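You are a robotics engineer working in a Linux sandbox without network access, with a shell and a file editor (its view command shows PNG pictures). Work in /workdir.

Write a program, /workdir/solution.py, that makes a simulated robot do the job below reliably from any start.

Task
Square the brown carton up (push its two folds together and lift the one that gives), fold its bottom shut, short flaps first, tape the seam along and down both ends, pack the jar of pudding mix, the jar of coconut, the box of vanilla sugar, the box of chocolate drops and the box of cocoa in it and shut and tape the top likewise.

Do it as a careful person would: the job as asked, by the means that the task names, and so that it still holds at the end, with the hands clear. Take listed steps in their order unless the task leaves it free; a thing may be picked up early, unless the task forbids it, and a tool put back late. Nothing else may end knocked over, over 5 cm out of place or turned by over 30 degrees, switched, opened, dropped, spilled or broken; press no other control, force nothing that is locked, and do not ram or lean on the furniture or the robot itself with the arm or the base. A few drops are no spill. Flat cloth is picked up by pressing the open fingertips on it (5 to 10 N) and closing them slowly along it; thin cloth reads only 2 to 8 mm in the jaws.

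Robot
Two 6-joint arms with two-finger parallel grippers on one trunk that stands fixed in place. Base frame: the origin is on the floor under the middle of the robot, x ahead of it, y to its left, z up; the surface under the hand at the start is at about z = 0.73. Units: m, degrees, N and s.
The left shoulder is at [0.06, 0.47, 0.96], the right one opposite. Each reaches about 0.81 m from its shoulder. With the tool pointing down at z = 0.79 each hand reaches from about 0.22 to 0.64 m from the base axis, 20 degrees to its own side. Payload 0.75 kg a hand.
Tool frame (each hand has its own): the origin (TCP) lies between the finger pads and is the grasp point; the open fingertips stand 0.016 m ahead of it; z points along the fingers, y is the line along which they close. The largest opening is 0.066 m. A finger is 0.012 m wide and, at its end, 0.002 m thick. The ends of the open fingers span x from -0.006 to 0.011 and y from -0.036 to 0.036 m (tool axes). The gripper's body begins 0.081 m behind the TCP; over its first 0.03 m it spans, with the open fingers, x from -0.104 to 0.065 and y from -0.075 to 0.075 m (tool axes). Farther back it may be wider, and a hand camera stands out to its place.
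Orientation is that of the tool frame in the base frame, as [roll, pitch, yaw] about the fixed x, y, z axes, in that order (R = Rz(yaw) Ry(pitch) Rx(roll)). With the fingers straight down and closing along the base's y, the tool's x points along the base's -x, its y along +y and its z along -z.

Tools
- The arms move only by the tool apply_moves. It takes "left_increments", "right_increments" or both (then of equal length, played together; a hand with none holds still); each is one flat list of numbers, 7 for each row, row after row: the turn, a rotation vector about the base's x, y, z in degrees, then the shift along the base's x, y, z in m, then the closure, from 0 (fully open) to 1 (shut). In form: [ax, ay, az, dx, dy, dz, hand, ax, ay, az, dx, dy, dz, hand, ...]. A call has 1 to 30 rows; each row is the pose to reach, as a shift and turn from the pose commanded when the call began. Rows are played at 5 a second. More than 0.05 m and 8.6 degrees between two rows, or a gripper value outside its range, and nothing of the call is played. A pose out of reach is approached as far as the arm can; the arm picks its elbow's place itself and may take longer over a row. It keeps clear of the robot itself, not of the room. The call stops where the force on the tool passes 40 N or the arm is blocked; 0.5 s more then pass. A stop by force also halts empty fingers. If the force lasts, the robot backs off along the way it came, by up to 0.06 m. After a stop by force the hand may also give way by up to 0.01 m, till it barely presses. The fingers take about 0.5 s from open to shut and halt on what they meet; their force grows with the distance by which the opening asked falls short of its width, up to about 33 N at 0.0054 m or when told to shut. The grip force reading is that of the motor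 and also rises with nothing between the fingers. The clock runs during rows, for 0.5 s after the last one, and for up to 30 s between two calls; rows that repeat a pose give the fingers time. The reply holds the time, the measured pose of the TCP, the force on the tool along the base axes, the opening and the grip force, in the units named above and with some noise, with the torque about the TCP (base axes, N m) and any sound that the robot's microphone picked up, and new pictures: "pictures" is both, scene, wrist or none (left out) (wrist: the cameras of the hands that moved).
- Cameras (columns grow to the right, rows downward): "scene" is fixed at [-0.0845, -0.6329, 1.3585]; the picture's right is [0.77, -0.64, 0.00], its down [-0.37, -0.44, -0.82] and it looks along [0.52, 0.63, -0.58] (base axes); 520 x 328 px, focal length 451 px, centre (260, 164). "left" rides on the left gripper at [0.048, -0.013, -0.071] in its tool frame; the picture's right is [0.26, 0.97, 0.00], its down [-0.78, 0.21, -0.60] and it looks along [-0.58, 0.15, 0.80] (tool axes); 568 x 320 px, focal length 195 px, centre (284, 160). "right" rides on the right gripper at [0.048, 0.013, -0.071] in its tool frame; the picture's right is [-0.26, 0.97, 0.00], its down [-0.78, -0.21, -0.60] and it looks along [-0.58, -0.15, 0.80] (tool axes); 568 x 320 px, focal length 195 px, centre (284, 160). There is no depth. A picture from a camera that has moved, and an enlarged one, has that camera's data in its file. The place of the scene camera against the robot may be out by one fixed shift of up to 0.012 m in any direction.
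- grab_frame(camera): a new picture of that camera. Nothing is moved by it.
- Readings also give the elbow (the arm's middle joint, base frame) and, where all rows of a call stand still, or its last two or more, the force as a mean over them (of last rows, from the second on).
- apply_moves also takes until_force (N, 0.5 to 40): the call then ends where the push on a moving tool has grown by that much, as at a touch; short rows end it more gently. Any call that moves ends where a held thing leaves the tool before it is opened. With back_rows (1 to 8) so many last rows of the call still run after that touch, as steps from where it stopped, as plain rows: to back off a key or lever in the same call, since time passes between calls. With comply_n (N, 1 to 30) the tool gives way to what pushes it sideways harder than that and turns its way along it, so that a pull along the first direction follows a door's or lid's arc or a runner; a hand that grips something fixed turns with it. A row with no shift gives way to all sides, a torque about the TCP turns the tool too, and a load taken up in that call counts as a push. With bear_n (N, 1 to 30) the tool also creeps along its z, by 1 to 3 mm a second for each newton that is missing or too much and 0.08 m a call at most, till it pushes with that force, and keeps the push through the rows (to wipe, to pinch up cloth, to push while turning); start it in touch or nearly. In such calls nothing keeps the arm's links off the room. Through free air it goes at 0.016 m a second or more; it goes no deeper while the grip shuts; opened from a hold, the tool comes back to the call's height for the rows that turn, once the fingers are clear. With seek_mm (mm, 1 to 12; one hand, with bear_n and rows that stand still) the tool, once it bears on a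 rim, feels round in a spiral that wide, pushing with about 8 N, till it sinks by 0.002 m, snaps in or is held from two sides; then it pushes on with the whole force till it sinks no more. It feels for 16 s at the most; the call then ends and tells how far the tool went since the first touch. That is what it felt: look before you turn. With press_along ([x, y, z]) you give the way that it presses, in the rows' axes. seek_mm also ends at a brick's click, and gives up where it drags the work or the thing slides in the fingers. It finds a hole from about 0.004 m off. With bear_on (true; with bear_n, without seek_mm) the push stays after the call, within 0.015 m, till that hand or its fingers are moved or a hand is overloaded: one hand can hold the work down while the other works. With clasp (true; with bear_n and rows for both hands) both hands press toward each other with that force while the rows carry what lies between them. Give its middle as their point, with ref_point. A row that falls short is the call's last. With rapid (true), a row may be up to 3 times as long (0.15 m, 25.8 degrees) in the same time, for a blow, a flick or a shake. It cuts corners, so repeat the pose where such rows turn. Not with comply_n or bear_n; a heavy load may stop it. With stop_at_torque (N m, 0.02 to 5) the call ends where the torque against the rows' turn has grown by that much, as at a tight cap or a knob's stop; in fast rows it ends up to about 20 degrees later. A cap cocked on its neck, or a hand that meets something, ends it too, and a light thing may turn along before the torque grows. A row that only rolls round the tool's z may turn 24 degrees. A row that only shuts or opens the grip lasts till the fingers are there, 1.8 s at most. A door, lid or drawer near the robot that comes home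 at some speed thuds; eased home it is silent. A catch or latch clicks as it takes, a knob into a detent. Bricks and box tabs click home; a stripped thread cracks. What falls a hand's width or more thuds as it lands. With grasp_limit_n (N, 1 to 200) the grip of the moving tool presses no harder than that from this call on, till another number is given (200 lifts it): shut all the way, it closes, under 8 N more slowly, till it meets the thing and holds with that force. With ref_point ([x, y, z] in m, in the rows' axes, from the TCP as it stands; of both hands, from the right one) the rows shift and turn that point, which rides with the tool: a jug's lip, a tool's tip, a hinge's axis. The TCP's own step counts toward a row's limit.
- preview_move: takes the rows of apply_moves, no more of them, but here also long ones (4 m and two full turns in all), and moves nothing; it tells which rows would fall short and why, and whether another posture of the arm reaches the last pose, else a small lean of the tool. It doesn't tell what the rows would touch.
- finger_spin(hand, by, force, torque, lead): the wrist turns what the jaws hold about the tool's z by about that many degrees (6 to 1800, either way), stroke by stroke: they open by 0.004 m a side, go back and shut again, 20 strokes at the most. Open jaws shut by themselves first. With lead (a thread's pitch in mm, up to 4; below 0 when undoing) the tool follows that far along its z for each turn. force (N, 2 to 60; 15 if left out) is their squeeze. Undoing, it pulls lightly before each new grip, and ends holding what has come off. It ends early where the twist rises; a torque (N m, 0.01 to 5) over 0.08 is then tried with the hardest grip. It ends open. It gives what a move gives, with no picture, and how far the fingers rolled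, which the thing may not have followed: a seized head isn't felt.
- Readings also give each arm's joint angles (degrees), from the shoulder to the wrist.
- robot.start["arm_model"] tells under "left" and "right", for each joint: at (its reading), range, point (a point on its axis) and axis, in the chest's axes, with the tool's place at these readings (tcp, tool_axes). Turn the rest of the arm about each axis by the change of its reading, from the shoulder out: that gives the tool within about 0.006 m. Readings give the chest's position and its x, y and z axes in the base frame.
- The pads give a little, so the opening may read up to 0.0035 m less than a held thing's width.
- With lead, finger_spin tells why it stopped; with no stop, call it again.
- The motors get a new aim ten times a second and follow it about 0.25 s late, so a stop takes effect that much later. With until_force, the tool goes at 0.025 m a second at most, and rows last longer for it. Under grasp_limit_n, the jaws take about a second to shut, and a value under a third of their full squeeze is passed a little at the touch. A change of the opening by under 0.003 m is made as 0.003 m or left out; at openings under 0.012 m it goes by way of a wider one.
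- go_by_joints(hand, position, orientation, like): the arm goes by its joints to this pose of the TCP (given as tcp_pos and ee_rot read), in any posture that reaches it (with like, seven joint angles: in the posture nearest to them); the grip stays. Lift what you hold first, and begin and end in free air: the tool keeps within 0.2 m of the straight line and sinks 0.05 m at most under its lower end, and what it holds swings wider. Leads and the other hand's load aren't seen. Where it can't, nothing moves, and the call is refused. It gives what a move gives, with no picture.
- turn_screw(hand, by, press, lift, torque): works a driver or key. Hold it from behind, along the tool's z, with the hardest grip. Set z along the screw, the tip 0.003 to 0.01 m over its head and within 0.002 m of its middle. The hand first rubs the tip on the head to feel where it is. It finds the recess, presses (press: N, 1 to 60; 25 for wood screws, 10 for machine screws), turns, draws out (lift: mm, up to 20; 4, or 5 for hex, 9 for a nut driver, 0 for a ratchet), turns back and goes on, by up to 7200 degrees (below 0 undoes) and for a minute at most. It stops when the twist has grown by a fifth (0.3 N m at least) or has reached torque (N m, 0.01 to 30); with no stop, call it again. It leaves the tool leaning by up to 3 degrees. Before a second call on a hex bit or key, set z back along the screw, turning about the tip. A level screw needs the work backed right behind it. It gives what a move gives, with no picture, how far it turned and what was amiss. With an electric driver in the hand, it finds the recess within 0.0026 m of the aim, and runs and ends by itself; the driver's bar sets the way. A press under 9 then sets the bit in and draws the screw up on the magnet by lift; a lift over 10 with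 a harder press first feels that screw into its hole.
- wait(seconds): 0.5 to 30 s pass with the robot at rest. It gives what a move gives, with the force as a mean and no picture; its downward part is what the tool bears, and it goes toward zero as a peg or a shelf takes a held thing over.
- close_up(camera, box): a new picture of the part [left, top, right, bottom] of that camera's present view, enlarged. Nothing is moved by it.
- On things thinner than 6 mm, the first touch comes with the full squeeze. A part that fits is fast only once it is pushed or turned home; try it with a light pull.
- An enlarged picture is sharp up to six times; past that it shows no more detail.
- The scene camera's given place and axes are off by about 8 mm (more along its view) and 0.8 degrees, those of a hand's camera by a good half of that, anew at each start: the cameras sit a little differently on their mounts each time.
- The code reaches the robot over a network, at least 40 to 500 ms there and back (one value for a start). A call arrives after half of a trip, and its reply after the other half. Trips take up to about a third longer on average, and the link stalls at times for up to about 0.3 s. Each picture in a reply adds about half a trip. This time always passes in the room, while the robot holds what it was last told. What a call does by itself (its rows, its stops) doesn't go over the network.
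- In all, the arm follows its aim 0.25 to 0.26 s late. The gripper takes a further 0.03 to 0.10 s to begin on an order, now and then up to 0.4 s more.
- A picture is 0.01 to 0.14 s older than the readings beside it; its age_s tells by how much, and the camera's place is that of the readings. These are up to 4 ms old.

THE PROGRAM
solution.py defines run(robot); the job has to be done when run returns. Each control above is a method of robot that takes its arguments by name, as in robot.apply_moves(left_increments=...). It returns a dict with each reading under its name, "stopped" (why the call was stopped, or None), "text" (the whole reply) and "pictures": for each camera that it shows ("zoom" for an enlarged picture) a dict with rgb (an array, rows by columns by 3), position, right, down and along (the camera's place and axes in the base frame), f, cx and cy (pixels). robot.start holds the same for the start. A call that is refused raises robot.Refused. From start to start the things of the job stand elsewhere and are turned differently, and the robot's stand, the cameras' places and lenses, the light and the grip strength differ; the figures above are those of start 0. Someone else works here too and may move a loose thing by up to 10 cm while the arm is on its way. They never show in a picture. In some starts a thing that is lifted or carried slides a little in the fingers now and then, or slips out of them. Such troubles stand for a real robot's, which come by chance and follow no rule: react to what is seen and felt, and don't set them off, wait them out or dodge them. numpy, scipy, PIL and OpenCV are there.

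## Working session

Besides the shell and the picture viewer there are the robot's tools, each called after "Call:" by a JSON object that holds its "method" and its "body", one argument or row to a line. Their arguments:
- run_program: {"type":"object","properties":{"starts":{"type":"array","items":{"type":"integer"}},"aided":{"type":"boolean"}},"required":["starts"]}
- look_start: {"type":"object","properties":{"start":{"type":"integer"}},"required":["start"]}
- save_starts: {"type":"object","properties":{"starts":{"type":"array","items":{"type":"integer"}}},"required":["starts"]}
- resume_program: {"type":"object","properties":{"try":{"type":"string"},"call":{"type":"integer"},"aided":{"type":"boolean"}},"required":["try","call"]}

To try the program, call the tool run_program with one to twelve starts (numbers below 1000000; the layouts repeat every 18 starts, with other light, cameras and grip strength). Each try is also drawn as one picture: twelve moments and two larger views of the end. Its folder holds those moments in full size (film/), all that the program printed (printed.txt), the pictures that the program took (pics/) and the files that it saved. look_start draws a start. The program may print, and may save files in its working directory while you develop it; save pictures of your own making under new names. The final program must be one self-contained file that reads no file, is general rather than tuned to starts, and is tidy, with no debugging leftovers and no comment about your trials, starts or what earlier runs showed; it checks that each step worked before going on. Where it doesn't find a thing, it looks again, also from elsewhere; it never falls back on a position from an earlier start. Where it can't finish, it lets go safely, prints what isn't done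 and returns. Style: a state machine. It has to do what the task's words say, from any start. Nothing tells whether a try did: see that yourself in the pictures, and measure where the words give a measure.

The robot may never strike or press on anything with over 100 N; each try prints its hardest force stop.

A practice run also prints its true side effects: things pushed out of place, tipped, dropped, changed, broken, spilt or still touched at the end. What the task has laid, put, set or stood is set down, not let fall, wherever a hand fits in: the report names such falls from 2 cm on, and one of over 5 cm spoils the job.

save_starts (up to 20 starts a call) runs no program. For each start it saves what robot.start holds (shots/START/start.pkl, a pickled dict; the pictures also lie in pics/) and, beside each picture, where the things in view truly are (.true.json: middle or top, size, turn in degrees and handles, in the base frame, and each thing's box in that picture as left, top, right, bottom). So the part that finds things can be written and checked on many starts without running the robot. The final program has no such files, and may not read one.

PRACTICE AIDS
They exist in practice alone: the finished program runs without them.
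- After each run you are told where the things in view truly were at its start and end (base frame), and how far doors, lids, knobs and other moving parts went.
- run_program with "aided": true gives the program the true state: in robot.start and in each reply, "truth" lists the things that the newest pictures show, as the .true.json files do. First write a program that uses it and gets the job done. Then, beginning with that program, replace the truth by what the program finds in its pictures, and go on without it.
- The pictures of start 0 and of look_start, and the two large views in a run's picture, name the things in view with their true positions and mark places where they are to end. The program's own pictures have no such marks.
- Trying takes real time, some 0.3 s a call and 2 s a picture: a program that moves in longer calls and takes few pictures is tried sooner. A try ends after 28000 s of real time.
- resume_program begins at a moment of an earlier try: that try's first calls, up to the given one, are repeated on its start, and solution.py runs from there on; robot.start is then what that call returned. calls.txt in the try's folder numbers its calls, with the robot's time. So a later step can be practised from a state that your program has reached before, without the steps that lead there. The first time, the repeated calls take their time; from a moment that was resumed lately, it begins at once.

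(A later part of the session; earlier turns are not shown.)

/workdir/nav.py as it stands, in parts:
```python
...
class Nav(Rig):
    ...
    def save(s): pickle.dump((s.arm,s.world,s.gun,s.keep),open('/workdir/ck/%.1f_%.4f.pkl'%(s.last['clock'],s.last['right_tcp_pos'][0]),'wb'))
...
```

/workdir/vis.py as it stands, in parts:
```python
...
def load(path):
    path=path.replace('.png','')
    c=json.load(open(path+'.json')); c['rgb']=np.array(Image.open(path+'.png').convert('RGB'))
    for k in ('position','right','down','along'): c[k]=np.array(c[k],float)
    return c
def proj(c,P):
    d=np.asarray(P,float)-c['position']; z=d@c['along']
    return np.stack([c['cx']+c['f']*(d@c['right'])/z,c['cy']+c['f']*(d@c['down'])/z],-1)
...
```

Call:
{"method": "run_program", "body": {
  "starts": [2,5,7,8,10,13,14,16],
  "aided": true
}}

```text
start 2: the program ran to its end; ended at 98 s after 60 calls; force stops 0; side effects: none; picture: runs/065_start2/film.png
truly, at the start (base frame, m): jar of pudding mix middle [0.364, 0.154, 0.763], turned 10.0 degrees; brown carton inside top [0.43, -0.065, 0.808], turned -90.0 degrees; jar of coconut middle [0.508, 0.354, 0.763], turned 98.0 degrees; box of vanilla sugar middle [0.673, 0.207, 0.748], turned -110.0 degrees; box of chocolate drops middle [0.559, 0.189, 0.749], turned 48.0 degrees; box of cocoa middle [0.37, 0.32, 0.761], turned -13.0 degrees; brown carton front bottom flap middle [0.386, -0.065, 0.732], turned to 0.0 degrees (shut 90.0, open 0.0); brown carton left bottom flap middle [0.39, -0.03, 0.738], turned to 0.0 degrees (shut 90.0, open 0.0); brown carton back bottom flap middle [0.386, -0.215, 0.741], turned to 0.0 degrees (shut 90.0, open 0.0); brown carton left wall middle [0.475, -0.03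, 0.738], turned to 2.0 degrees (shut 90.0, open 0.0); brown carton back wall middle [0.475, -0.215, 0.741], turned to 178.0 degrees (shut 90.0, open 0.0); brown carton left top flap middle [0.56, -0.03, 0.738], turned to 0.0 degrees (shut 90.0, open 0.0); brown carton front top flap middle [0.564, -0.065, 0.732], turned to 0.0 degrees (shut 90.0, open 0.0); brown carton back top flap middle [0.564, -0.215, 0.741], turned to 0.0 degrees (shut 90.0, open 0.0)
truly, at the end (base frame, m): jar of pudding mix middle [0.364, 0.154, 0.763], turned 10.0 degrees; brown carton inside top [0.43, -0.065, 0.808], turned -90.0 degrees; jar of coconut middle [0.508, 0.354, 0.763], turned 98.0 degrees; box of vanilla sugar middle [0.673, 0.207, 0.748], turned -110.0 degrees; box of chocolate drops middle [0.559, 0.189, 0.749], turned 48.0 degrees; box of cocoa middle [0.37, 0.32, 0.761], turned -13.0 degrees; red tape gun middle [0.504, -0.481, 0.759], turned 10.0 degrees; brown carton right bottom flap middle [0.39, -0.25, 0.734], turned to -0.0 degrees (shut 90.0, open 0.0); brown carton back bottom flap middle [0.386, -0.215, 0.741], turned to 0.0 degrees (shut 90.0, open 0.0); brown carton right wall middle [0.475, -0.25, 0.734], turned to 2.0 degrees (shut 90.0, open 0.0)
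truly, parts that move: brown carton front bottom flap turns from 90 (shut) to 0 (open) degrees: 0 at the start, 0 to 0 on the way, 0 at the end; brown carton left bottom flap turns from 90 (shut) to 0 (open) degrees: 0 at the start, 0 to 0 on the way, 0 at the end; brown carton back bottom flap turns from 90 (shut) to 0 (open) degrees: 0 at the start, 0 to 0 on the way, 0 at the end; brown carton left wall turns from 90 (shut) to 0 (open) degrees: 2 at the start, 2 to 2 on the way, 2 at the end; brown carton back wall turns from 90 (shut) to 0 (open) degrees: 178 at the start, 178 to 178 on the way, 178 at the end; brown carton left top flap turns from 90 (shut) to 0 (open) degrees: 0 at the start, 0 to 0 on the way, 0 at the end; brown carton front top flap turns from 90 (shut) to 0 (open) degrees: 0 at the start, 0 to 0 on the way, 0 at the end; brown carton back top flap turns from 90 (shut) to 0 (open) degrees: 0 at the start, 0 to 0 on the way, 0 at the end
right 14 43.6
SWING OFF left [ 52.9  60.2  14.5   9.   99.6 -88.8] [ 53.0825  56.9353  22.3792   8.2598  94.6041 -89.3387]
left 14 92.7

start 5: the program ran to its end; ended at 110 s after 61 calls; force stops 0; side effects: none; picture: runs/065_start5/film.png
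truly, at the start (base frame, m): brown carton middle [0.363, -0.14, 0.732], turned -86.0 degrees; jar of pudding mix middle [0.359, 0.111, 0.763], turned -153.0 degrees; brown carton inside top [0.319, -0.143, 0.808], turned -86.0 degrees; jar of coconut middle [0.374, 0.202, 0.763], turned 153.0 degrees; box of vanilla sugar middle [0.48, 0.06, 0.748], turned -127.0 degrees; box of chocolate drops middle [0.502, 0.17, 0.749], turned -12.0 degrees; box of cocoa middle [0.506, 0.253, 0.761], turned -93.0 degrees; brown carton left bottom flap middle [0.276, -0.11, 0.738], turned to 0.0 degrees (shut 90.0, open 0.0); brown carton front bottom flap middle [0.274, -0.146, 0.732], turned to 0.0 degrees (shut 90.0, open 0.0); brown carton left wall middle [0.361, -0.105, 0.738], turned to 2.0 degrees (shut 90.0, open 0.0); brown carton left top flap middle [0.446, -0.099, 0.738], turned to 0.0 degrees (shut 90.0, open 0.0); brown carton back bottom flap middle [0.284, -0.295, 0.741], turned to 0.0 degrees (shut 90.0, open 0.0); brown carton front top flap middle [0.452, -0.134, 0.732], turned to 0.0 degrees (shut 90.0, open 0.0); brown carton back wall middle [0.373, -0.29, 0.741], turned to 178.0 degrees (shut 90.0, open 0.0); brown carton back top flap middle [0.461, -0.284, 0.741], turned to 0.0 degrees (shut 90.0, open 0.0)
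truly, at the end (base frame, m): brown carton middle [0.363, -0.14, 0.732], turned -86.0 degrees; jar of pudding mix middle [0.359, 0.111, 0.763], turned -153.0 degrees; brown carton inside top [0.319, -0.143, 0.808], turned -86.0 degrees; jar of coconut middle [0.374, 0.202, 0.763], turned 153.0 degrees; box of vanilla sugar middle [0.48, 0.06, 0.748], turned -127.0 degrees; box of chocolate drops middle [0.502, 0.17, 0.749], turned -12.0 degrees; box of cocoa middle [0.506, 0.253, 0.761], turned -93.0 degrees; red tape gun middle [0.461, -0.517, 0.759], turned 8.0 degrees; brown carton right bottom flap middle [0.29, -0.33, 0.734], turned to -0.0 degrees (shut 90.0, open 0.0); brown carton right wall middle [0.375, -0.325, 0.734], turned to 2.0 degrees (shut 90.0, open 0.0); brown carton back bottom flap middle [0.284, -0.295, 0.741], turned to 0.0 degrees (shut 90.0, open 0.0); brown carton back wall middle [0.373, -0.29, 0.741], turned to 178.0 degrees (shut 90.0, open 0.0); brown carton back top flap middle [0.461, -0.284, 0.741], turned to 0.0 degrees (shut 90.0, open 0.0)
truly, parts that move: brown carton left bottom flap turns from 90 (shut) to 0 (open) degrees: 0 at the start, 0 to 0 on the way, 0 at the end; brown carton front bottom flap turns from 90 (shut) to 0 (open) degrees: 0 at the start, 0 to 0 on the way, 0 at the end; brown carton left wall turns from 90 (shut) to 0 (open) degrees: 2 at the start, 2 to 2 on the way, 2 at the end; brown carton left top flap turns from 90 (shut) to 0 (open) degrees: 0 at the start, 0 to 0 on the way, 0 at the end; brown carton back bottom flap turns from 90 (shut) to 0 (open) degrees: 0 at the start, 0 to 0 on the way, 0 at the end; brown carton front top flap turns from 90 (shut) to 0 (open) degrees: 0 at the start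, 0 to 0 on the way, 0 at the end; brown carton back wall turns from 90 (shut) to 0 (open) degrees: 178 at the start, 178 to 178 on the way, 178 at the end; brown carton back top flap turns from 90 (shut) to 0 (open) degrees: 0 at the start, 0 to 0 on the way, 0 at the end
right 14 50.2
left 14 105.6

start 7: the program ran to its end; ended at 102 s after 60 calls; force stops 0; side effects: none; picture: runs/065_start7/film.png
truly, at the start (base frame, m): jar of pudding mix middle [0.548, 0.126, 0.763], turned -38.0 degrees; brown carton inside top [0.38, -0.284, 0.808], turned -117.0 degrees; jar of coconut middle [0.451, 0.047, 0.763], turned 145.0 degrees; box of vanilla sugar middle [0.618, -0.118, 0.748], turned 135.0 degrees; box of chocolate drops middle [0.367, 0.157, 0.749], turned -112.0 degrees; box of cocoa middle [0.375, -0.092, 0.761], turned -116.0 degrees; brown carton back wall middle [0.353, -0.438, 0.741], turned to 178.0 degrees (shut 90.0, open 0.0); brown carton back top flap middle [0.432, -0.478, 0.741], turned to 0.0 degrees (shut 90.0, open 0.0); brown carton back bottom flap middle [0.273, -0.398, 0.741], turned to 0.0 degrees (shut 90.0, open 0.0); brown carton front top flap middle [0.499, -0.344, 0.732], turned to 0.0 degrees (shut 90.0, open 0.0); brown carton left wall middle [0.435, -0.273, 0.738], turned to 2.0 degrees (shut 90.0, open 0.0); brown carton left top flap middle [0.511, -0.311, 0.738], turned to 0.0 degrees (shut 90.0, open 0.0); brown carton front bottom flap middle [0.34, -0.264, 0.732], turned to 0.0 degrees (shut 90.0, open 0.0); brown carton left bottom flap middle [0.359, -0.235, 0.738], turned to 0.0 degrees (shut 90.0, open 0.0); red tape gun middle [0.558, -0.69, 0.759], turned 13.0 degrees
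truly, at the end (base frame, m): brown carton middle [0.42, -0.304, 0.732], turned -117.0 degrees; jar of pudding mix middle [0.548, 0.126, 0.763], turned -38.0 degrees; brown carton inside top [0.38, -0.284, 0.808], turned -117.0 degrees; jar of coconut middle [0.451, 0.047, 0.763], turned 145.0 degrees; box of vanilla sugar middle [0.618, -0.118, 0.748], turned 135.0 degrees; box of chocolate drops middle [0.367, 0.157, 0.749], turned -112.0 degrees; box of cocoa middle [0.375, -0.092, 0.761], turned -116.0 degrees; brown carton back wall middle [0.353, -0.438, 0.741], turned to 178.0 degrees (shut 90.0, open 0.0); brown carton back top flap middle [0.432, -0.478, 0.741], turned to 0.0 degrees (shut 90.0, open 0.0); brown carton back bottom flap middle [0.273, -0.398, 0.741], turned to 0.0 degrees (shut 90.0, open 0.0); brown carton front top flap middle [0.499, -0.344, 0.732], turned to 0.0 degrees (shut 90.0, open 0.0); brown carton front bottom flap middle [0.34, -0.264, 0.732], turned to 0.0 degrees (shut 90.0, open 0.0); red tape gun middle [0.558, -0.69, 0.759], turned 13.0 degrees; brown carton left wall middle [0.435, -0.273, 0.738], turned to 2.0 degrees (shut 90.0, open 0.0); brown carton left top flap middle [0.511, -0.311, 0.738], turned to 0.0 degrees (shut 90.0, open 0.0); brown carton left bottom flap middle [0.359, -0.235, 0.738], turned to 0.0 degrees (shut 90.0, open 0.0)
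truly, parts that move: brown carton back wall turns from 90 (shut) to 0 (open) degrees: 178 at the start, 178 to 178 on the way, 178 at the end; brown carton back top flap turns from 90 (shut) to 0 (open) degrees: 0 at the start, 0 to 0 on the way, 0 at the end; brown carton back bottom flap turns from 90 (shut) to 0 (open) degrees: 0 at the start, 0 to 0 on the way, 0 at the end; brown carton front top flap turns from 90 (shut) to 0 (open) degrees: 0 at the start, 0 to 0 on the way, 0 at the end; brown carton left wall turns from 90 (shut) to 0 (open) degrees: 2 at the start, 2 to 2 on the way, 2 at the end; brown carton left top flap turns from 90 (shut) to 0 (open) degrees: 0 at the start, 0 to 0 on the way, 0 at the end; brown carton front bottom flap turns from 90 (shut) to 0 (open) degrees: 0 at the start, 0 to 0 on the way, 0 at the end; brown carton left bottom flap turns from 90 (shut) to 0 (open) degrees: 0 at the start, 0 to 0 on the way, 0 at the end
right 14 39.5
SWING OFF left [  56.4   59.6   23.8   -0.2   55.1 -164. ] [  56.0968   57.7712   30.1015    1.3575   49.4027 -165.3016]
left 14 97.4

start 8: the program ran to its end; ended at 102 s after 60 calls; force stops 0; side effects: none; picture: runs/065_start8/film.png
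truly, at the start (base frame, m): brown carton middle [0.388, -0.12, 0.732], turned -94.0 degrees; jar of pudding mix middle [0.469, 0.168, 0.763], turned -107.0 degrees; brown carton inside top [0.343, -0.117, 0.808], turned -94.0 degrees; jar of coconut middle [0.322, 0.05, 0.763], turned 66.0 degrees; box of vanilla sugar middle [0.427, 0.044, 0.748], turned -156.0 degrees; box of chocolate drops middle [0.319, 0.199, 0.749], turned -146.0 degrees; box of cocoa middle [0.552, 0.012, 0.761], turned 34.0 degrees; brown carton back wall middle [0.377, -0.27, 0.741], turned to 178.0 degrees (shut 90.0, open 0.0); brown carton back top flap middle [0.466, -0.276, 0.741], turned to 0.0 degrees (shut 90.0, open 0.0); brown carton back bottom flap middle [0.289, -0.263, 0.741], turned to 0.0 degrees (shut 90.0, open 0.0); brown carton left wall middle [0.39, -0.085, 0.738], turned to 2.0 degrees (shut 90.0, open 0.0); brown carton front top flap middle [0.477, -0.127, 0.732], turned to 0.0 degrees (shut 90.0, open 0.0); brown carton front bottom flap middle [0.299, -0.114, 0.732], turned to 0.0 degrees (shut 90.0, open 0.0); brown carton left top flap middle [0.475, -0.091, 0.738], turned to 0.0 degrees (shut 90.0, open 0.0); brown carton left bottom flap middle [0.306, -0.079, 0.738], turned to 0.0 degrees (shut 90.0, open 0.0); red tape gun middle [0.436, -0.532, 0.759], turned -9.0 degrees
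truly, at the end (base frame, m): jar of pudding mix middle [0.469, 0.168, 0.763], turned -107.0 degrees; brown carton inside top [0.343, -0.117, 0.808], turned -94.0 degrees; jar of coconut middle [0.322, 0.05, 0.763], turned 66.0 degrees; box of vanilla sugar middle [0.427, 0.044, 0.748], turned -156.0 degrees; box of chocolate drops middle [0.319, 0.199, 0.749], turned -146.0 degrees; box of cocoa middle [0.552, 0.012, 0.761], turned 34.0 degrees; red tape gun middle [0.436, -0.532, 0.759], turned -9.0 degrees; brown carton right bottom flap middle [0.29, -0.299, 0.734], turned to -0.0 degrees (shut 90.0, open 0.0); brown carton right wall middle [0.375, -0.305, 0.734], turned to 2.0 degrees (shut 90.0, open 0.0); brown carton back bottom flap middle [0.289, -0.263, 0.741], turned to 0.0 degrees (shut 90.0, open 0.0); brown carton back wall middle [0.377, -0.27, 0.741], turned to 178.0 degrees (shut 90.0, open 0.0); brown carton back top flap middle [0.466, -0.276, 0.741], turned to 0.0 degrees (shut 90.0, open 0.0)
truly, parts that move: brown carton back wall turns from 90 (shut) to 0 (open) degrees: 178 at the start, 178 to 178 on the way, 178 at the end; brown carton back top flap turns from 90 (shut) to 0 (open) degrees: 0 at the start, 0 to 0 on the way, 0 at the end; brown carton back bottom flap turns from 90 (shut) to 0 (open) degrees: 0 at the start, 0 to 0 on the way, 0 at the end; brown carton left wall turns from 90 (shut) to 0 (open) degrees: 2 at the start, 2 to 2 on the way, 2 at the end; brown carton front top flap turns from 90 (shut) to 0 (open) degrees: 0 at the start, 0 to 0 on the way, 0 at the end; brown carton front bottom flap turns from 90 (shut) to 0 (open) degrees: 0 at the start, 0 to 0 on the way, 0 at the end; brown carton left top flap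 turns from 90 (shut) to 0 (open) degrees: 0 at the start, 0 to 0 on the way, 0 at the end; brown carton left bottom flap turns from 90 (shut) to 0 (open) degrees: 0 at the start, 0 to 0 on the way, 0 at the end
right 14 46.7
SHORT : row 14 (row 14: the arm is stretched; short by 0.002 m and 4.0 degrees)
right_tcp_pos: [0.3007, -0.5511, 1.01]
right_ee_rot: [179.6, 1.0, 179.7]
right_wrist_f
STOP short
SWING OFF left [72.7 56.5 26.9 -6.8 84.8 86.2] [72.4921 53.5136 33.9886 -6.499  79.4805 87.0883]
left 14 97.0

start 10: the program ran to its end; ended at 115 s after 62 calls; force stops 0; side effects: none; picture: runs/065_start10/film.png
truly, at the start (base frame, m): brown carton middle [0.32, -0.133, 0.732], turned -74.0 degrees; jar of pudding mix middle [0.298, 0.097, 0.763], turned -29.0 degrees; brown carton inside top [0.277, -0.145, 0.808], turned -74.0 degrees; jar of coconut middle [0.477, 0.241, 0.763], turned 162.0 degrees; box of vanilla sugar middle [0.518, 0.142, 0.748], turned 174.0 degrees; box of chocolate drops middle [0.368, 0.21, 0.749], turned 81.0 degrees; box of cocoa middle [0.458, 0.059, 0.761], turned 12.0 degrees; brown carton left wall middle [0.31, -0.1, 0.738], turned to 2.0 degrees (shut 90.0, open 0.0); brown carton left top flap middle [0.392, -0.077, 0.738], turned to 0.0 degrees (shut 90.0, open 0.0); brown carton left bottom flap middle [0.228, -0.122, 0.738], turned to 0.0 degrees (shut 90.0, open 0.0); brown carton front top flap middle [0.405, -0.11, 0.732], turned to 0.0 degrees (shut 90.0, open 0.0); brown carton front bottom flap middle [0.234, -0.157, 0.732], turned to 0.0 degrees (shut 90.0, open 0.0); brown carton back wall middle [0.36, -0.278, 0.741], turned to 178.0 degrees (shut 90.0, open 0.0); brown carton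 back top flap middle [0.445, -0.254, 0.741], turned to 0.0 degrees (shut 90.0, open 0.0); brown carton back bottom flap middle [0.274, -0.302, 0.741], turned to 0.0 degrees (shut 90.0, open 0.0); red tape gun middle [0.426, -0.463, 0.759], turned 10.0 degrees
truly, at the end (base frame, m): jar of pudding mix middle [0.298, 0.097, 0.763], turned -29.0 degrees; brown carton inside top [0.277, -0.145, 0.808], turned -74.0 degrees; jar of coconut middle [0.477, 0.241, 0.763], turned 162.0 degrees; box of vanilla sugar middle [0.518, 0.142, 0.748], turned 174.0 degrees; box of chocolate drops middle [0.368, 0.21, 0.749], turned 81.0 degrees; box of cocoa middle [0.458, 0.059, 0.761], turned 12.0 degrees; red tape gun middle [0.426, -0.463, 0.759], turned 10.0 degrees; brown carton right bottom flap middle [0.287, -0.334, 0.734], turned to -0.0 degrees (shut 90.0, open 0.0); brown carton back bottom flap middle [0.274, -0.302, 0.741], turned to 0.0 degrees (shut 90.0, open 0.0); brown carton right wall middle [0.369, -0.312, 0.734], turned to 2.0 degrees (shut 90.0, open 0.0); brown carton back wall middle [0.36, -0.278, 0.741], turned to 178.0 degrees (shut 90.0, open 0.0); brown carton back top flap middle [0.445, -0.254, 0.741], turned to 0.0 degrees (shut 90.0, open 0.0)
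truly, parts that move: brown carton left wall turns from 90 (shut) to 0 (open) degrees: 2 at the start, 2 to 2 on the way, 2 at the end; brown carton left top flap turns from 90 (shut) to 0 (open) degrees: 0 at the start, 0 to 0 on the way, 0 at the end; brown carton left bottom flap turns from 90 (shut) to 0 (open) degrees: 0 at the start, 0 to 0 on the way, 0 at the end; brown carton front top flap turns from 90 (shut) to 0 (open) degrees: 0 at the start, 0 to 0 on the way, 0 at the end; brown carton front bottom flap turns from 90 (shut) to 0 (open) degrees: 0 at the start, 0 to 0 on the way, 0 at the end; brown carton back wall turns from 90 (shut) to 0 (open) degrees: 178 at the start, 178 to 178 on the way, 178 at the end; brown carton back top flap turns from 90 (shut) to 0 (open) degrees: 0 at the start, 0 to 0 on the way, 0 at the end; brown carton back bottom flap turns from 90 (shut) to 0 (open) degrees: 0 at the start, 0 to 0 on the way, 0 at the end
right 14 60.6
SWING OFF left [ 83.3  12.2 107.7 -51.5  29.4 -10.7] [ 83.7691  12.8702 108.9554 -57.4781  29.1761  -4.2809]
left 14 111.5

start 13: the program ran to its end; ended at 113 s after 60 calls; force stops 0; side effects: none; picture: runs/065_start13/film.png
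truly, at the start (base frame, m): brown carton middle [0.357, -0.221, 0.732], turned -65.0 degrees; jar of pudding mix middle [0.447, 0.21, 0.763], turned 8.0 degrees; brown carton inside top [0.316, -0.24, 0.808], turned -65.0 degrees; jar of coconut middle [0.365, 0.203, 0.763], turned 172.0 degrees; box of vanilla sugar middle [0.324, -0.023, 0.748], turned 168.0 degrees; box of chocolate drops middle [0.446, 0.015, 0.749], turned 99.0 degrees; box of cocoa middle [0.564, 0.204, 0.761], turned -123.0 degrees; brown carton left wall middle [0.342, -0.189, 0.738], turned to 2.0 degrees (shut 90.0, open 0.0); brown carton left bottom flap middle [0.265, -0.225, 0.738], turned to 0.0 degrees (shut 90.0, open 0.0); brown carton front bottom flap middle [0.276, -0.259, 0.732], turned to 0.0 degrees (shut 90.0, open 0.0); brown carton left top flap middle [0.419, -0.154, 0.738], turned to 0.0 degrees (shut 90.0, open 0.0); brown carton back wall middle [0.42, -0.357, 0.741], turned to 178.0 degrees (shut 90.0, open 0.0); brown carton back bottom flap middle [0.339, -0.395, 0.741], turned to 0.0 degrees (shut 90.0, open 0.0); brown carton front top flap middle [0.437, -0.184, 0.732], turned to 0.0 degrees (shut 90.0, open 0.0); brown carton back top flap middle [0.501, -0.32, 0.741], turned to 0.0 degrees (shut 90.0, open 0.0)
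truly, at the end (base frame, m): brown carton middle [0.357, -0.221, 0.732], turned -65.0 degrees; jar of pudding mix middle [0.447, 0.21, 0.763], turned 8.0 degrees; brown carton inside top [0.316, -0.24, 0.808], turned -65.0 degrees; jar of coconut middle [0.365, 0.203, 0.763], turned 172.0 degrees; box of vanilla sugar middle [0.324, -0.023, 0.748], turned 168.0 degrees; box of chocolate drops middle [0.446, 0.015, 0.749], turned 99.0 degrees; box of cocoa middle [0.564, 0.204, 0.761], turned -123.0 degrees; brown carton back bottom flap middle [0.339, -0.395, 0.741], turned to 0.0 degrees (shut 90.0, open 0.0); red tape gun middle [0.446, -0.644, 0.759], turned -1.0 degrees; brown carton back wall middle [0.42, -0.357, 0.741], turned to 178.0 degrees (shut 90.0, open 0.0); brown carton front bottom flap middle [0.276, -0.259, 0.732], turned to 0.0 degrees (shut 90.0, open 0.0); brown carton back top flap middle [0.501, -0.32, 0.741], turned to 0.0 degrees (shut 90.0, open 0.0); brown carton left bottom flap middle [0.265, -0.225, 0.738], turned to 0.0 degrees (shut 90.0, open 0.0)
truly, parts that move: brown carton left wall turns from 90 (shut) to 0 (open) degrees: 2 at the start, 2 to 2 on the way, 2 at the end; brown carton left bottom flap turns from 90 (shut) to 0 (open) degrees: 0 at the start, 0 to 0 on the way, 0 at the end; brown carton front bottom flap turns from 90 (shut) to 0 (open) degrees: 0 at the start, 0 to 0 on the way, 0 at the end; brown carton left top flap turns from 90 (shut) to 0 (open) degrees: 0 at the start, 0 to 0 on the way, 0 at the end; brown carton back wall turns from 90 (shut) to 0 (open) degrees: 178 at the start, 178 to 178 on the way, 178 at the end; brown carton back bottom flap turns from 90 (shut) to 0 (open) degrees: 0 at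 the start, 0 to 0 on the way, 0 at the end; brown carton front top flap turns from 90 (shut) to 0 (open) degrees: 0 at the start, 0 to 0 on the way, 0 at the end; brown carton back top flap turns from 90 (shut) to 0 (open) degrees: 0 at the start, 0 to 0 on the way, 0 at the end
right 14 49.6
SWING OFF left [ 75.9  32.6  87.3 -72.4  29.7 -60. ] [ 75.7533  32.6621  89.2639 -80.3778  28.3179 -51.661 ]
SWING OFF left [ 63.8  57.4  17.1   4.2  80.1 -37. ] [ 64.1896  54.0313  26.0352   2.9314  74.2427 -36.5707]
left 14 108.4

start 14: the program ran to its end; ended at 129 s after 63 calls; force stops 0; side effects: none; picture: runs/065_start14/film.png
truly, at the start (base frame, m): brown carton middle [0.375, -0.265, 0.732], turned -90.0 degrees; jar of pudding mix middle [0.285, -0.05, 0.763], turned -92.0 degrees; brown carton inside top [0.33, -0.265, 0.808], turned -90.0 degrees; jar of coconut middle [0.34, 0.114, 0.763], turned 56.0 degrees; box of vanilla sugar middle [0.369, -0.027, 0.748], turned 87.0 degrees; box of chocolate drops middle [0.535, -0.139, 0.749], turned -98.0 degrees; box of cocoa middle [0.517, 0.082, 0.761], turned 113.0 degrees; brown carton left wall middle [0.375, -0.23, 0.738], turned to 2.0 degrees (shut 90.0, open 0.0); brown carton back wall middle [0.375, -0.415, 0.741], turned to 178.0 degrees (shut 90.0, open 0.0); brown carton left bottom flap middle [0.29, -0.23, 0.738], turned to 0.0 degrees (shut 90.0, open 0.0); brown carton back bottom flap middle [0.286, -0.415, 0.741], turned to 0.0 degrees (shut 90.0, open 0.0); brown carton left top flap middle [0.46, -0.23, 0.738], turned to 0.0 degrees (shut 90.0, open 0.0); brown carton back top flap middle [0.464, -0.415, 0.741], turned to 0.0 degrees (shut 90.0, open 0.0);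 brown carton front bottom flap middle [0.286, -0.265, 0.732], turned to 0.0 degrees (shut 90.0, open 0.0); brown carton front top flap middle [0.464, -0.265, 0.732], turned to 0.0 degrees (shut 90.0, open 0.0); red tape gun middle [0.404, -0.681, 0.759], turned 10.0 degrees
truly, at the end (base frame, m): brown carton middle [0.375, -0.265, 0.732], turned -90.0 degrees; jar of pudding mix middle [0.285, -0.05, 0.763], turned -92.0 degrees; brown carton inside top [0.33, -0.265, 0.808], turned -90.0 degrees; jar of coconut middle [0.34, 0.114, 0.763], turned 56.0 degrees; box of vanilla sugar middle [0.369, -0.027, 0.748], turned 87.0 degrees; box of chocolate drops middle [0.535, -0.139, 0.749], turned -98.0 degrees; box of cocoa middle [0.517, 0.082, 0.761], turned 113.0 degrees; brown carton back bottom flap middle [0.286, -0.415, 0.741], turned to 0.0 degrees (shut 90.0, open 0.0); red tape gun middle [0.404, -0.681, 0.759], turned 10.0 degrees; brown carton back wall middle [0.375, -0.415, 0.741], turned to 178.0 degrees (shut 90.0, open 0.0); brown carton back top flap middle [0.464, -0.415, 0.741], turned to 0.0 degrees (shut 90.0, open 0.0); brown carton front bottom flap middle [0.286, -0.265, 0.732], turned to 0.0 degrees (shut 90.0, open 0.0); brown carton left bottom flap middle [0.29, -0.23, 0.738], turned to 0.0 degrees (shut 90.0, open 0.0); brown carton left wall middle [0.375, -0.23, 0.738], turned to 2.0 degrees (shut 90.0, open 0.0); brown carton front top flap middle [0.464, -0.265, 0.732], turned to 0.0 degrees (shut 90.0, open 0.0); brown carton left top flap middle [0.46, -0.23, 0.738], turned to 0.0 degrees (shut 90.0, open 0.0)
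truly, parts that move: brown carton left wall turns from 90 (shut) to 0 (open) degrees: 2 at the start, 2 to 2 on the way, 2 at the end; brown carton back wall turns from 90 (shut) to 0 (open) degrees: 178 at the start, 178 to 178 on the way, 178 at the end; brown carton left bottom flap turns from 90 (shut) to 0 (open) degrees: 0 at the start, 0 to 0 on the way, 0 at the end; brown carton back bottom flap turns from 90 (shut) to 0 (open) degrees: 0 at the start, 0 to 0 on the way, 0 at the end; brown carton left top flap turns from 90 (shut) to 0 (open) degrees: 0 at the start, 0 to 0 on the way, 0 at the end; brown carton back top flap turns from 90 (shut) to 0 (open) degrees: 0 at the start, 0 to 0 on the way, 0 at the end; brown carton front bottom flap turns from 90 (shut) to 0 (open) degrees: 0 at the start, 0 to 0 on the way, 0 at the end; brown carton front top flap turns from 90 (shut) to 0 (open) degrees: 0 at the start, 0 to 0 on the way, 0 at the end
right 14 60.2
SWING OFF left [ 78.1  40.5  72.7 -61.5  32.5 -72.8] [ 78.0304  40.1655  75.3069 -69.2072  30.1263 -64.378 ]
left 14 124.5

start 16: the program ran to its end; ended at 123 s after 61 calls; force stops 0; side effects: none; picture: runs/065_start16/film.png
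truly, at the start (base frame, m): brown carton middle [0.367, -0.149, 0.732], turned -74.0 degrees; jar of pudding mix middle [0.379, 0.285, 0.763], turned 124.0 degrees; brown carton inside top [0.324, -0.161, 0.808], turned -74.0 degrees; jar of coconut middle [0.593, 0.09, 0.763], turned 61.0 degrees; box of vanilla sugar middle [0.339, 0.138, 0.748], turned -152.0 degrees; box of chocolate drops middle [0.44, 0.167, 0.749], turned 174.0 degrees; box of cocoa middle [0.463, 0.086, 0.761], turned 128.0 degrees; brown carton left wall middle [0.358, -0.115, 0.738], turned to 2.0 degrees (shut 90.0, open 0.0); brown carton back wall middle [0.407, -0.294, 0.741], turned to 178.0 degrees (shut 90.0, open 0.0); brown carton front bottom flap middle [0.282, -0.173, 0.732], turned to 0.0 degrees (shut 90.0, open 0.0); brown carton left bottom flap middle [0.276, -0.138, 0.738], turned to 0.0 degrees (shut 90.0, open 0.0); brown carton back bottom flap middle [0.322, -0.317, 0.741], turned to 0.0 degrees (shut 90.0, open 0.0); brown carton front top flap middle [0.453, -0.125, 0.732], turned to 0.0 degrees (shut 90.0, open 0.0); brown carton left top flap middle [0.44, -0.093, 0.738], turned to 0.0 degrees (shut 90.0, open 0.0); brown carton back top flap middle [0.493, -0.27, 0.741], turned to 0.0 degrees (shut 90.0, open 0.0)
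truly, at the end (base frame, m): jar of pudding mix middle [0.379, 0.285, 0.763], turned 124.0 degrees; brown carton inside top [0.324, -0.161, 0.808], turned -74.0 degrees; jar of coconut middle [0.593, 0.09, 0.763], turned 61.0 degrees; box of vanilla sugar middle [0.339, 0.138, 0.748], turned -152.0 degrees; box of chocolate drops middle [0.44, 0.167, 0.749], turned 174.0 degrees; box of cocoa middle [0.463, 0.086, 0.761], turned 128.0 degrees; brown carton right bottom flap middle [0.335, -0.35, 0.734], turned to -0.0 degrees (shut 90.0, open 0.0); brown carton back bottom flap middle [0.322, -0.317, 0.741], turned to 0.0 degrees (shut 90.0, open 0.0); red tape gun middle [0.554, -0.537, 0.759], turned 3.0 degrees; brown carton back wall middle [0.407, -0.294, 0.741], turned to 178.0 degrees (shut 90.0, open 0.0); brown carton back top flap middle [0.493, -0.27, 0.741], turned to 0.0 degrees (shut 90.0, open 0.0)
truly, parts that move: brown carton left wall turns from 90 (shut) to 0 (open) degrees: 2 at the start, 2 to 2 on the way, 2 at the end; brown carton back wall turns from 90 (shut) to 0 (open) degrees: 178 at the start, 178 to 178 on the way, 178 at the end; brown carton front bottom flap turns from 90 (shut) to 0 (open) degrees: 0 at the start, 0 to 0 on the way, 0 at the end; brown carton left bottom flap turns from 90 (shut) to 0 (open) degrees: 0 at the start, 0 to 0 on the way, 0 at the end; brown carton back bottom flap turns from 90 (shut) to 0 (open) degrees: 0 at the start, 0 to 0 on the way, 0 at the end; brown carton front top flap turns from 90 (shut) to 0 (open) degrees: 0 at the start, 0 to 0 on the way, 0 at the end; brown carton left top flap turns from 90 (shut) to 0 (open) degrees: 0 at the start, 0 to 0 on the way, 0 at the end; brown carton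 back top flap turns from 90 (shut) to 0 (open) degrees: 0 at the start, 0 to 0 on the way, 0 at the end
right 14 55.8
SWING OFF left [ 74.1  22.5 104.8 -86.3  27.7 -44.1] [ 74.1343  23.085  106.4385 -94.3394  28.2719 -35.5791]
SWING OFF left [ 54.3  49.7  32.1  24.7  67.4 167.6] [ 54.0658  47.4285  38.2687  27.0331  63.828  164.6892]
left 14 118.4
```

```bash
cd /workdir; cat > t5.py <<'E'
import pickle,glob,cv2
from kin import *
from vis import *
ims=[]
for s in (2,7,10,16):
    C,G,log,truth=pickle.load(open(f'runs/065_start{s}/cal.pkl','rb'))
    for i in (1,5,17,20):
        h,r,q,op,c=log[i][:5]; im=np.clip(c['rgb']*1.3,0,255).astype(np.uint8).copy()
        P=np.array([C+G@[a*0.1255,v,0.004] for a,v in((-1,0.11),(1,0.11),(1,-0.26),(-1,-0.26))])
        cv2.polylines(im,[np.round(proj(c,P)).astype(np.int32)],True,(0,255,255),1); ims.append(cv2.resize(im,None,fx=0.75,fy=0.75,interpolation=cv2.INTER_AREA))
Image.fromarray(np.vstack([np.hstack(ims[i:i+4]) for i in range(0,16,4)])).save('view/m.png')
print(log[0][1].keys(), log[0][4].keys())
E
python t5.py
```

```text
dict_keys(['stopped', 'text', 'taken', 'truth']) dict_keys(['position', 'right', 'down', 'along', 'f', 'cx', 'cy', 'age_s', 'rgb'])
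```

View /workdir/view/m.png

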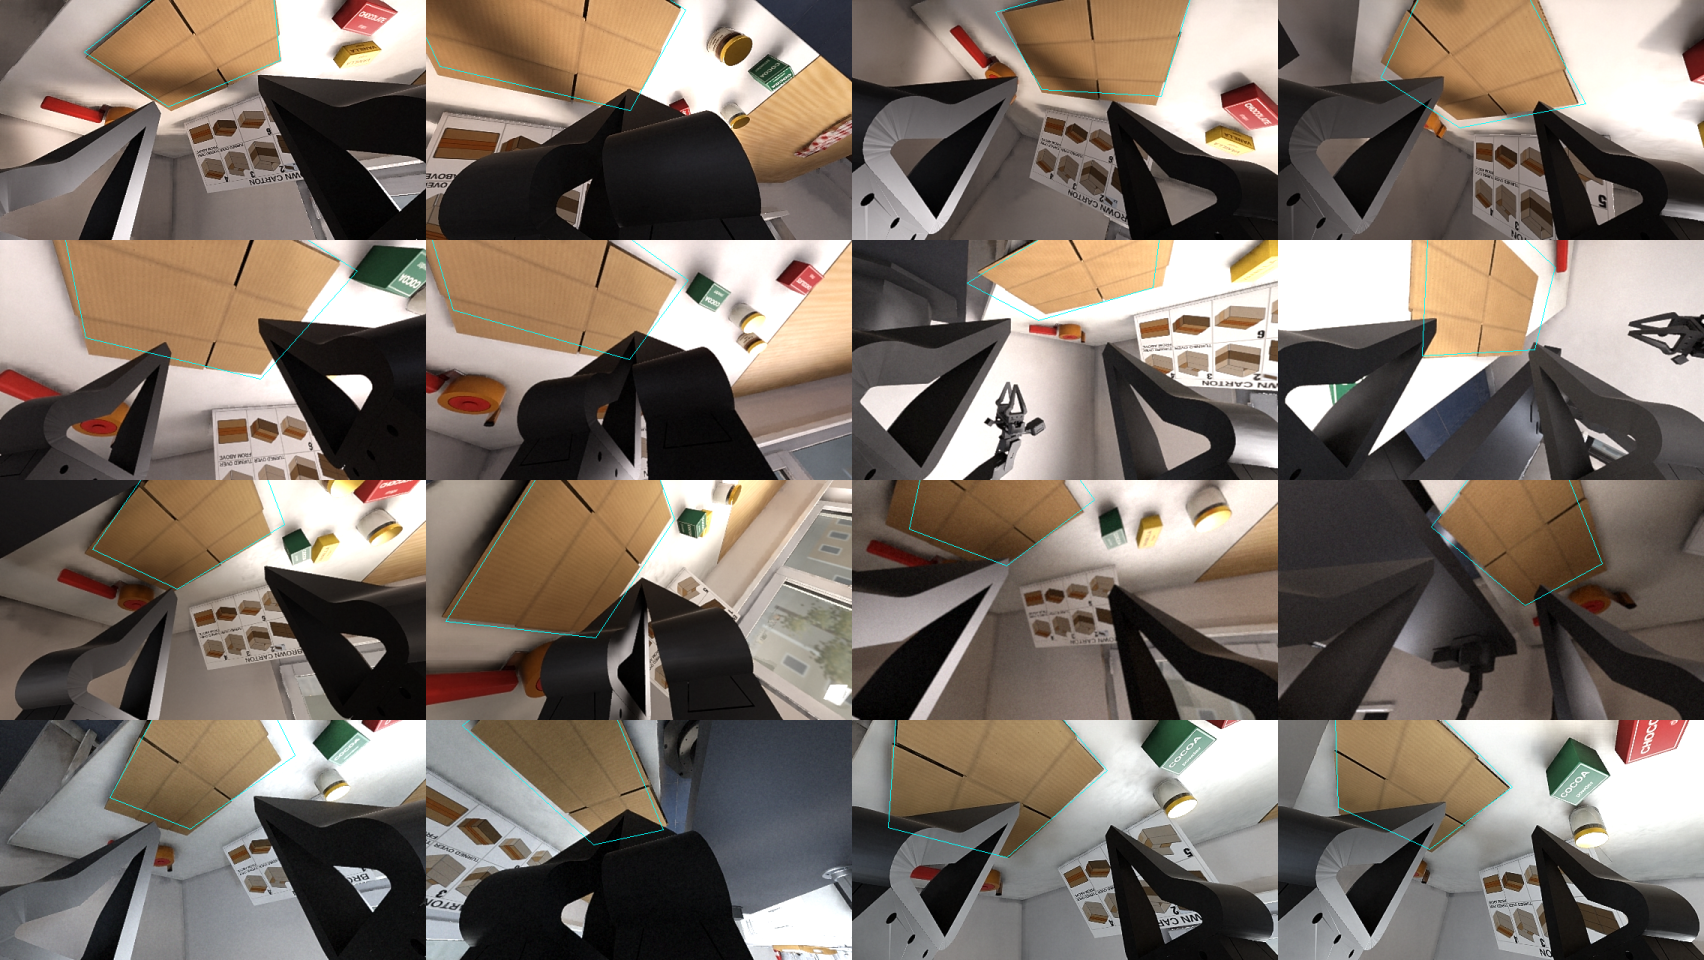

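```bash
cd /workdir; cat > t6.py <<'E'
import pickle,glob,cv2
from kin import *
from vis import *
# chroma statistics + finger silhouettes
acc={}
for s in (2,5,7,8,10,13,14,16):
    C,G,log,truth=pickle.load(open(f'runs/065_start{s}/cal.pkl','rb'))
    for e in log[:-1]:
        h,r,q,op,c=e[:5]; f=c['rgb'].astype(np.float32)+4
        sat=np.log(f.max(2)/f.min(2)); dark=(f.max(2)<70)&(sat<0.35)
        acc.setdefault((h,op>0.03),[]).append(dark)
ims=[(np.mean(acc[k],0)*255).astype(np.uint8) for k in sorted(acc)]
for im in ims:
    for x in range(0,568,50): im[:6,x]=255
    for y in range(0,320,50): im[y,:6]=255
Image.fromarray(np.vstack([np.hstack(ims[:2]),np.hstack(ims[2:])])).save('view/m.png')
E
python t6.py
```

```text
(no output)
```

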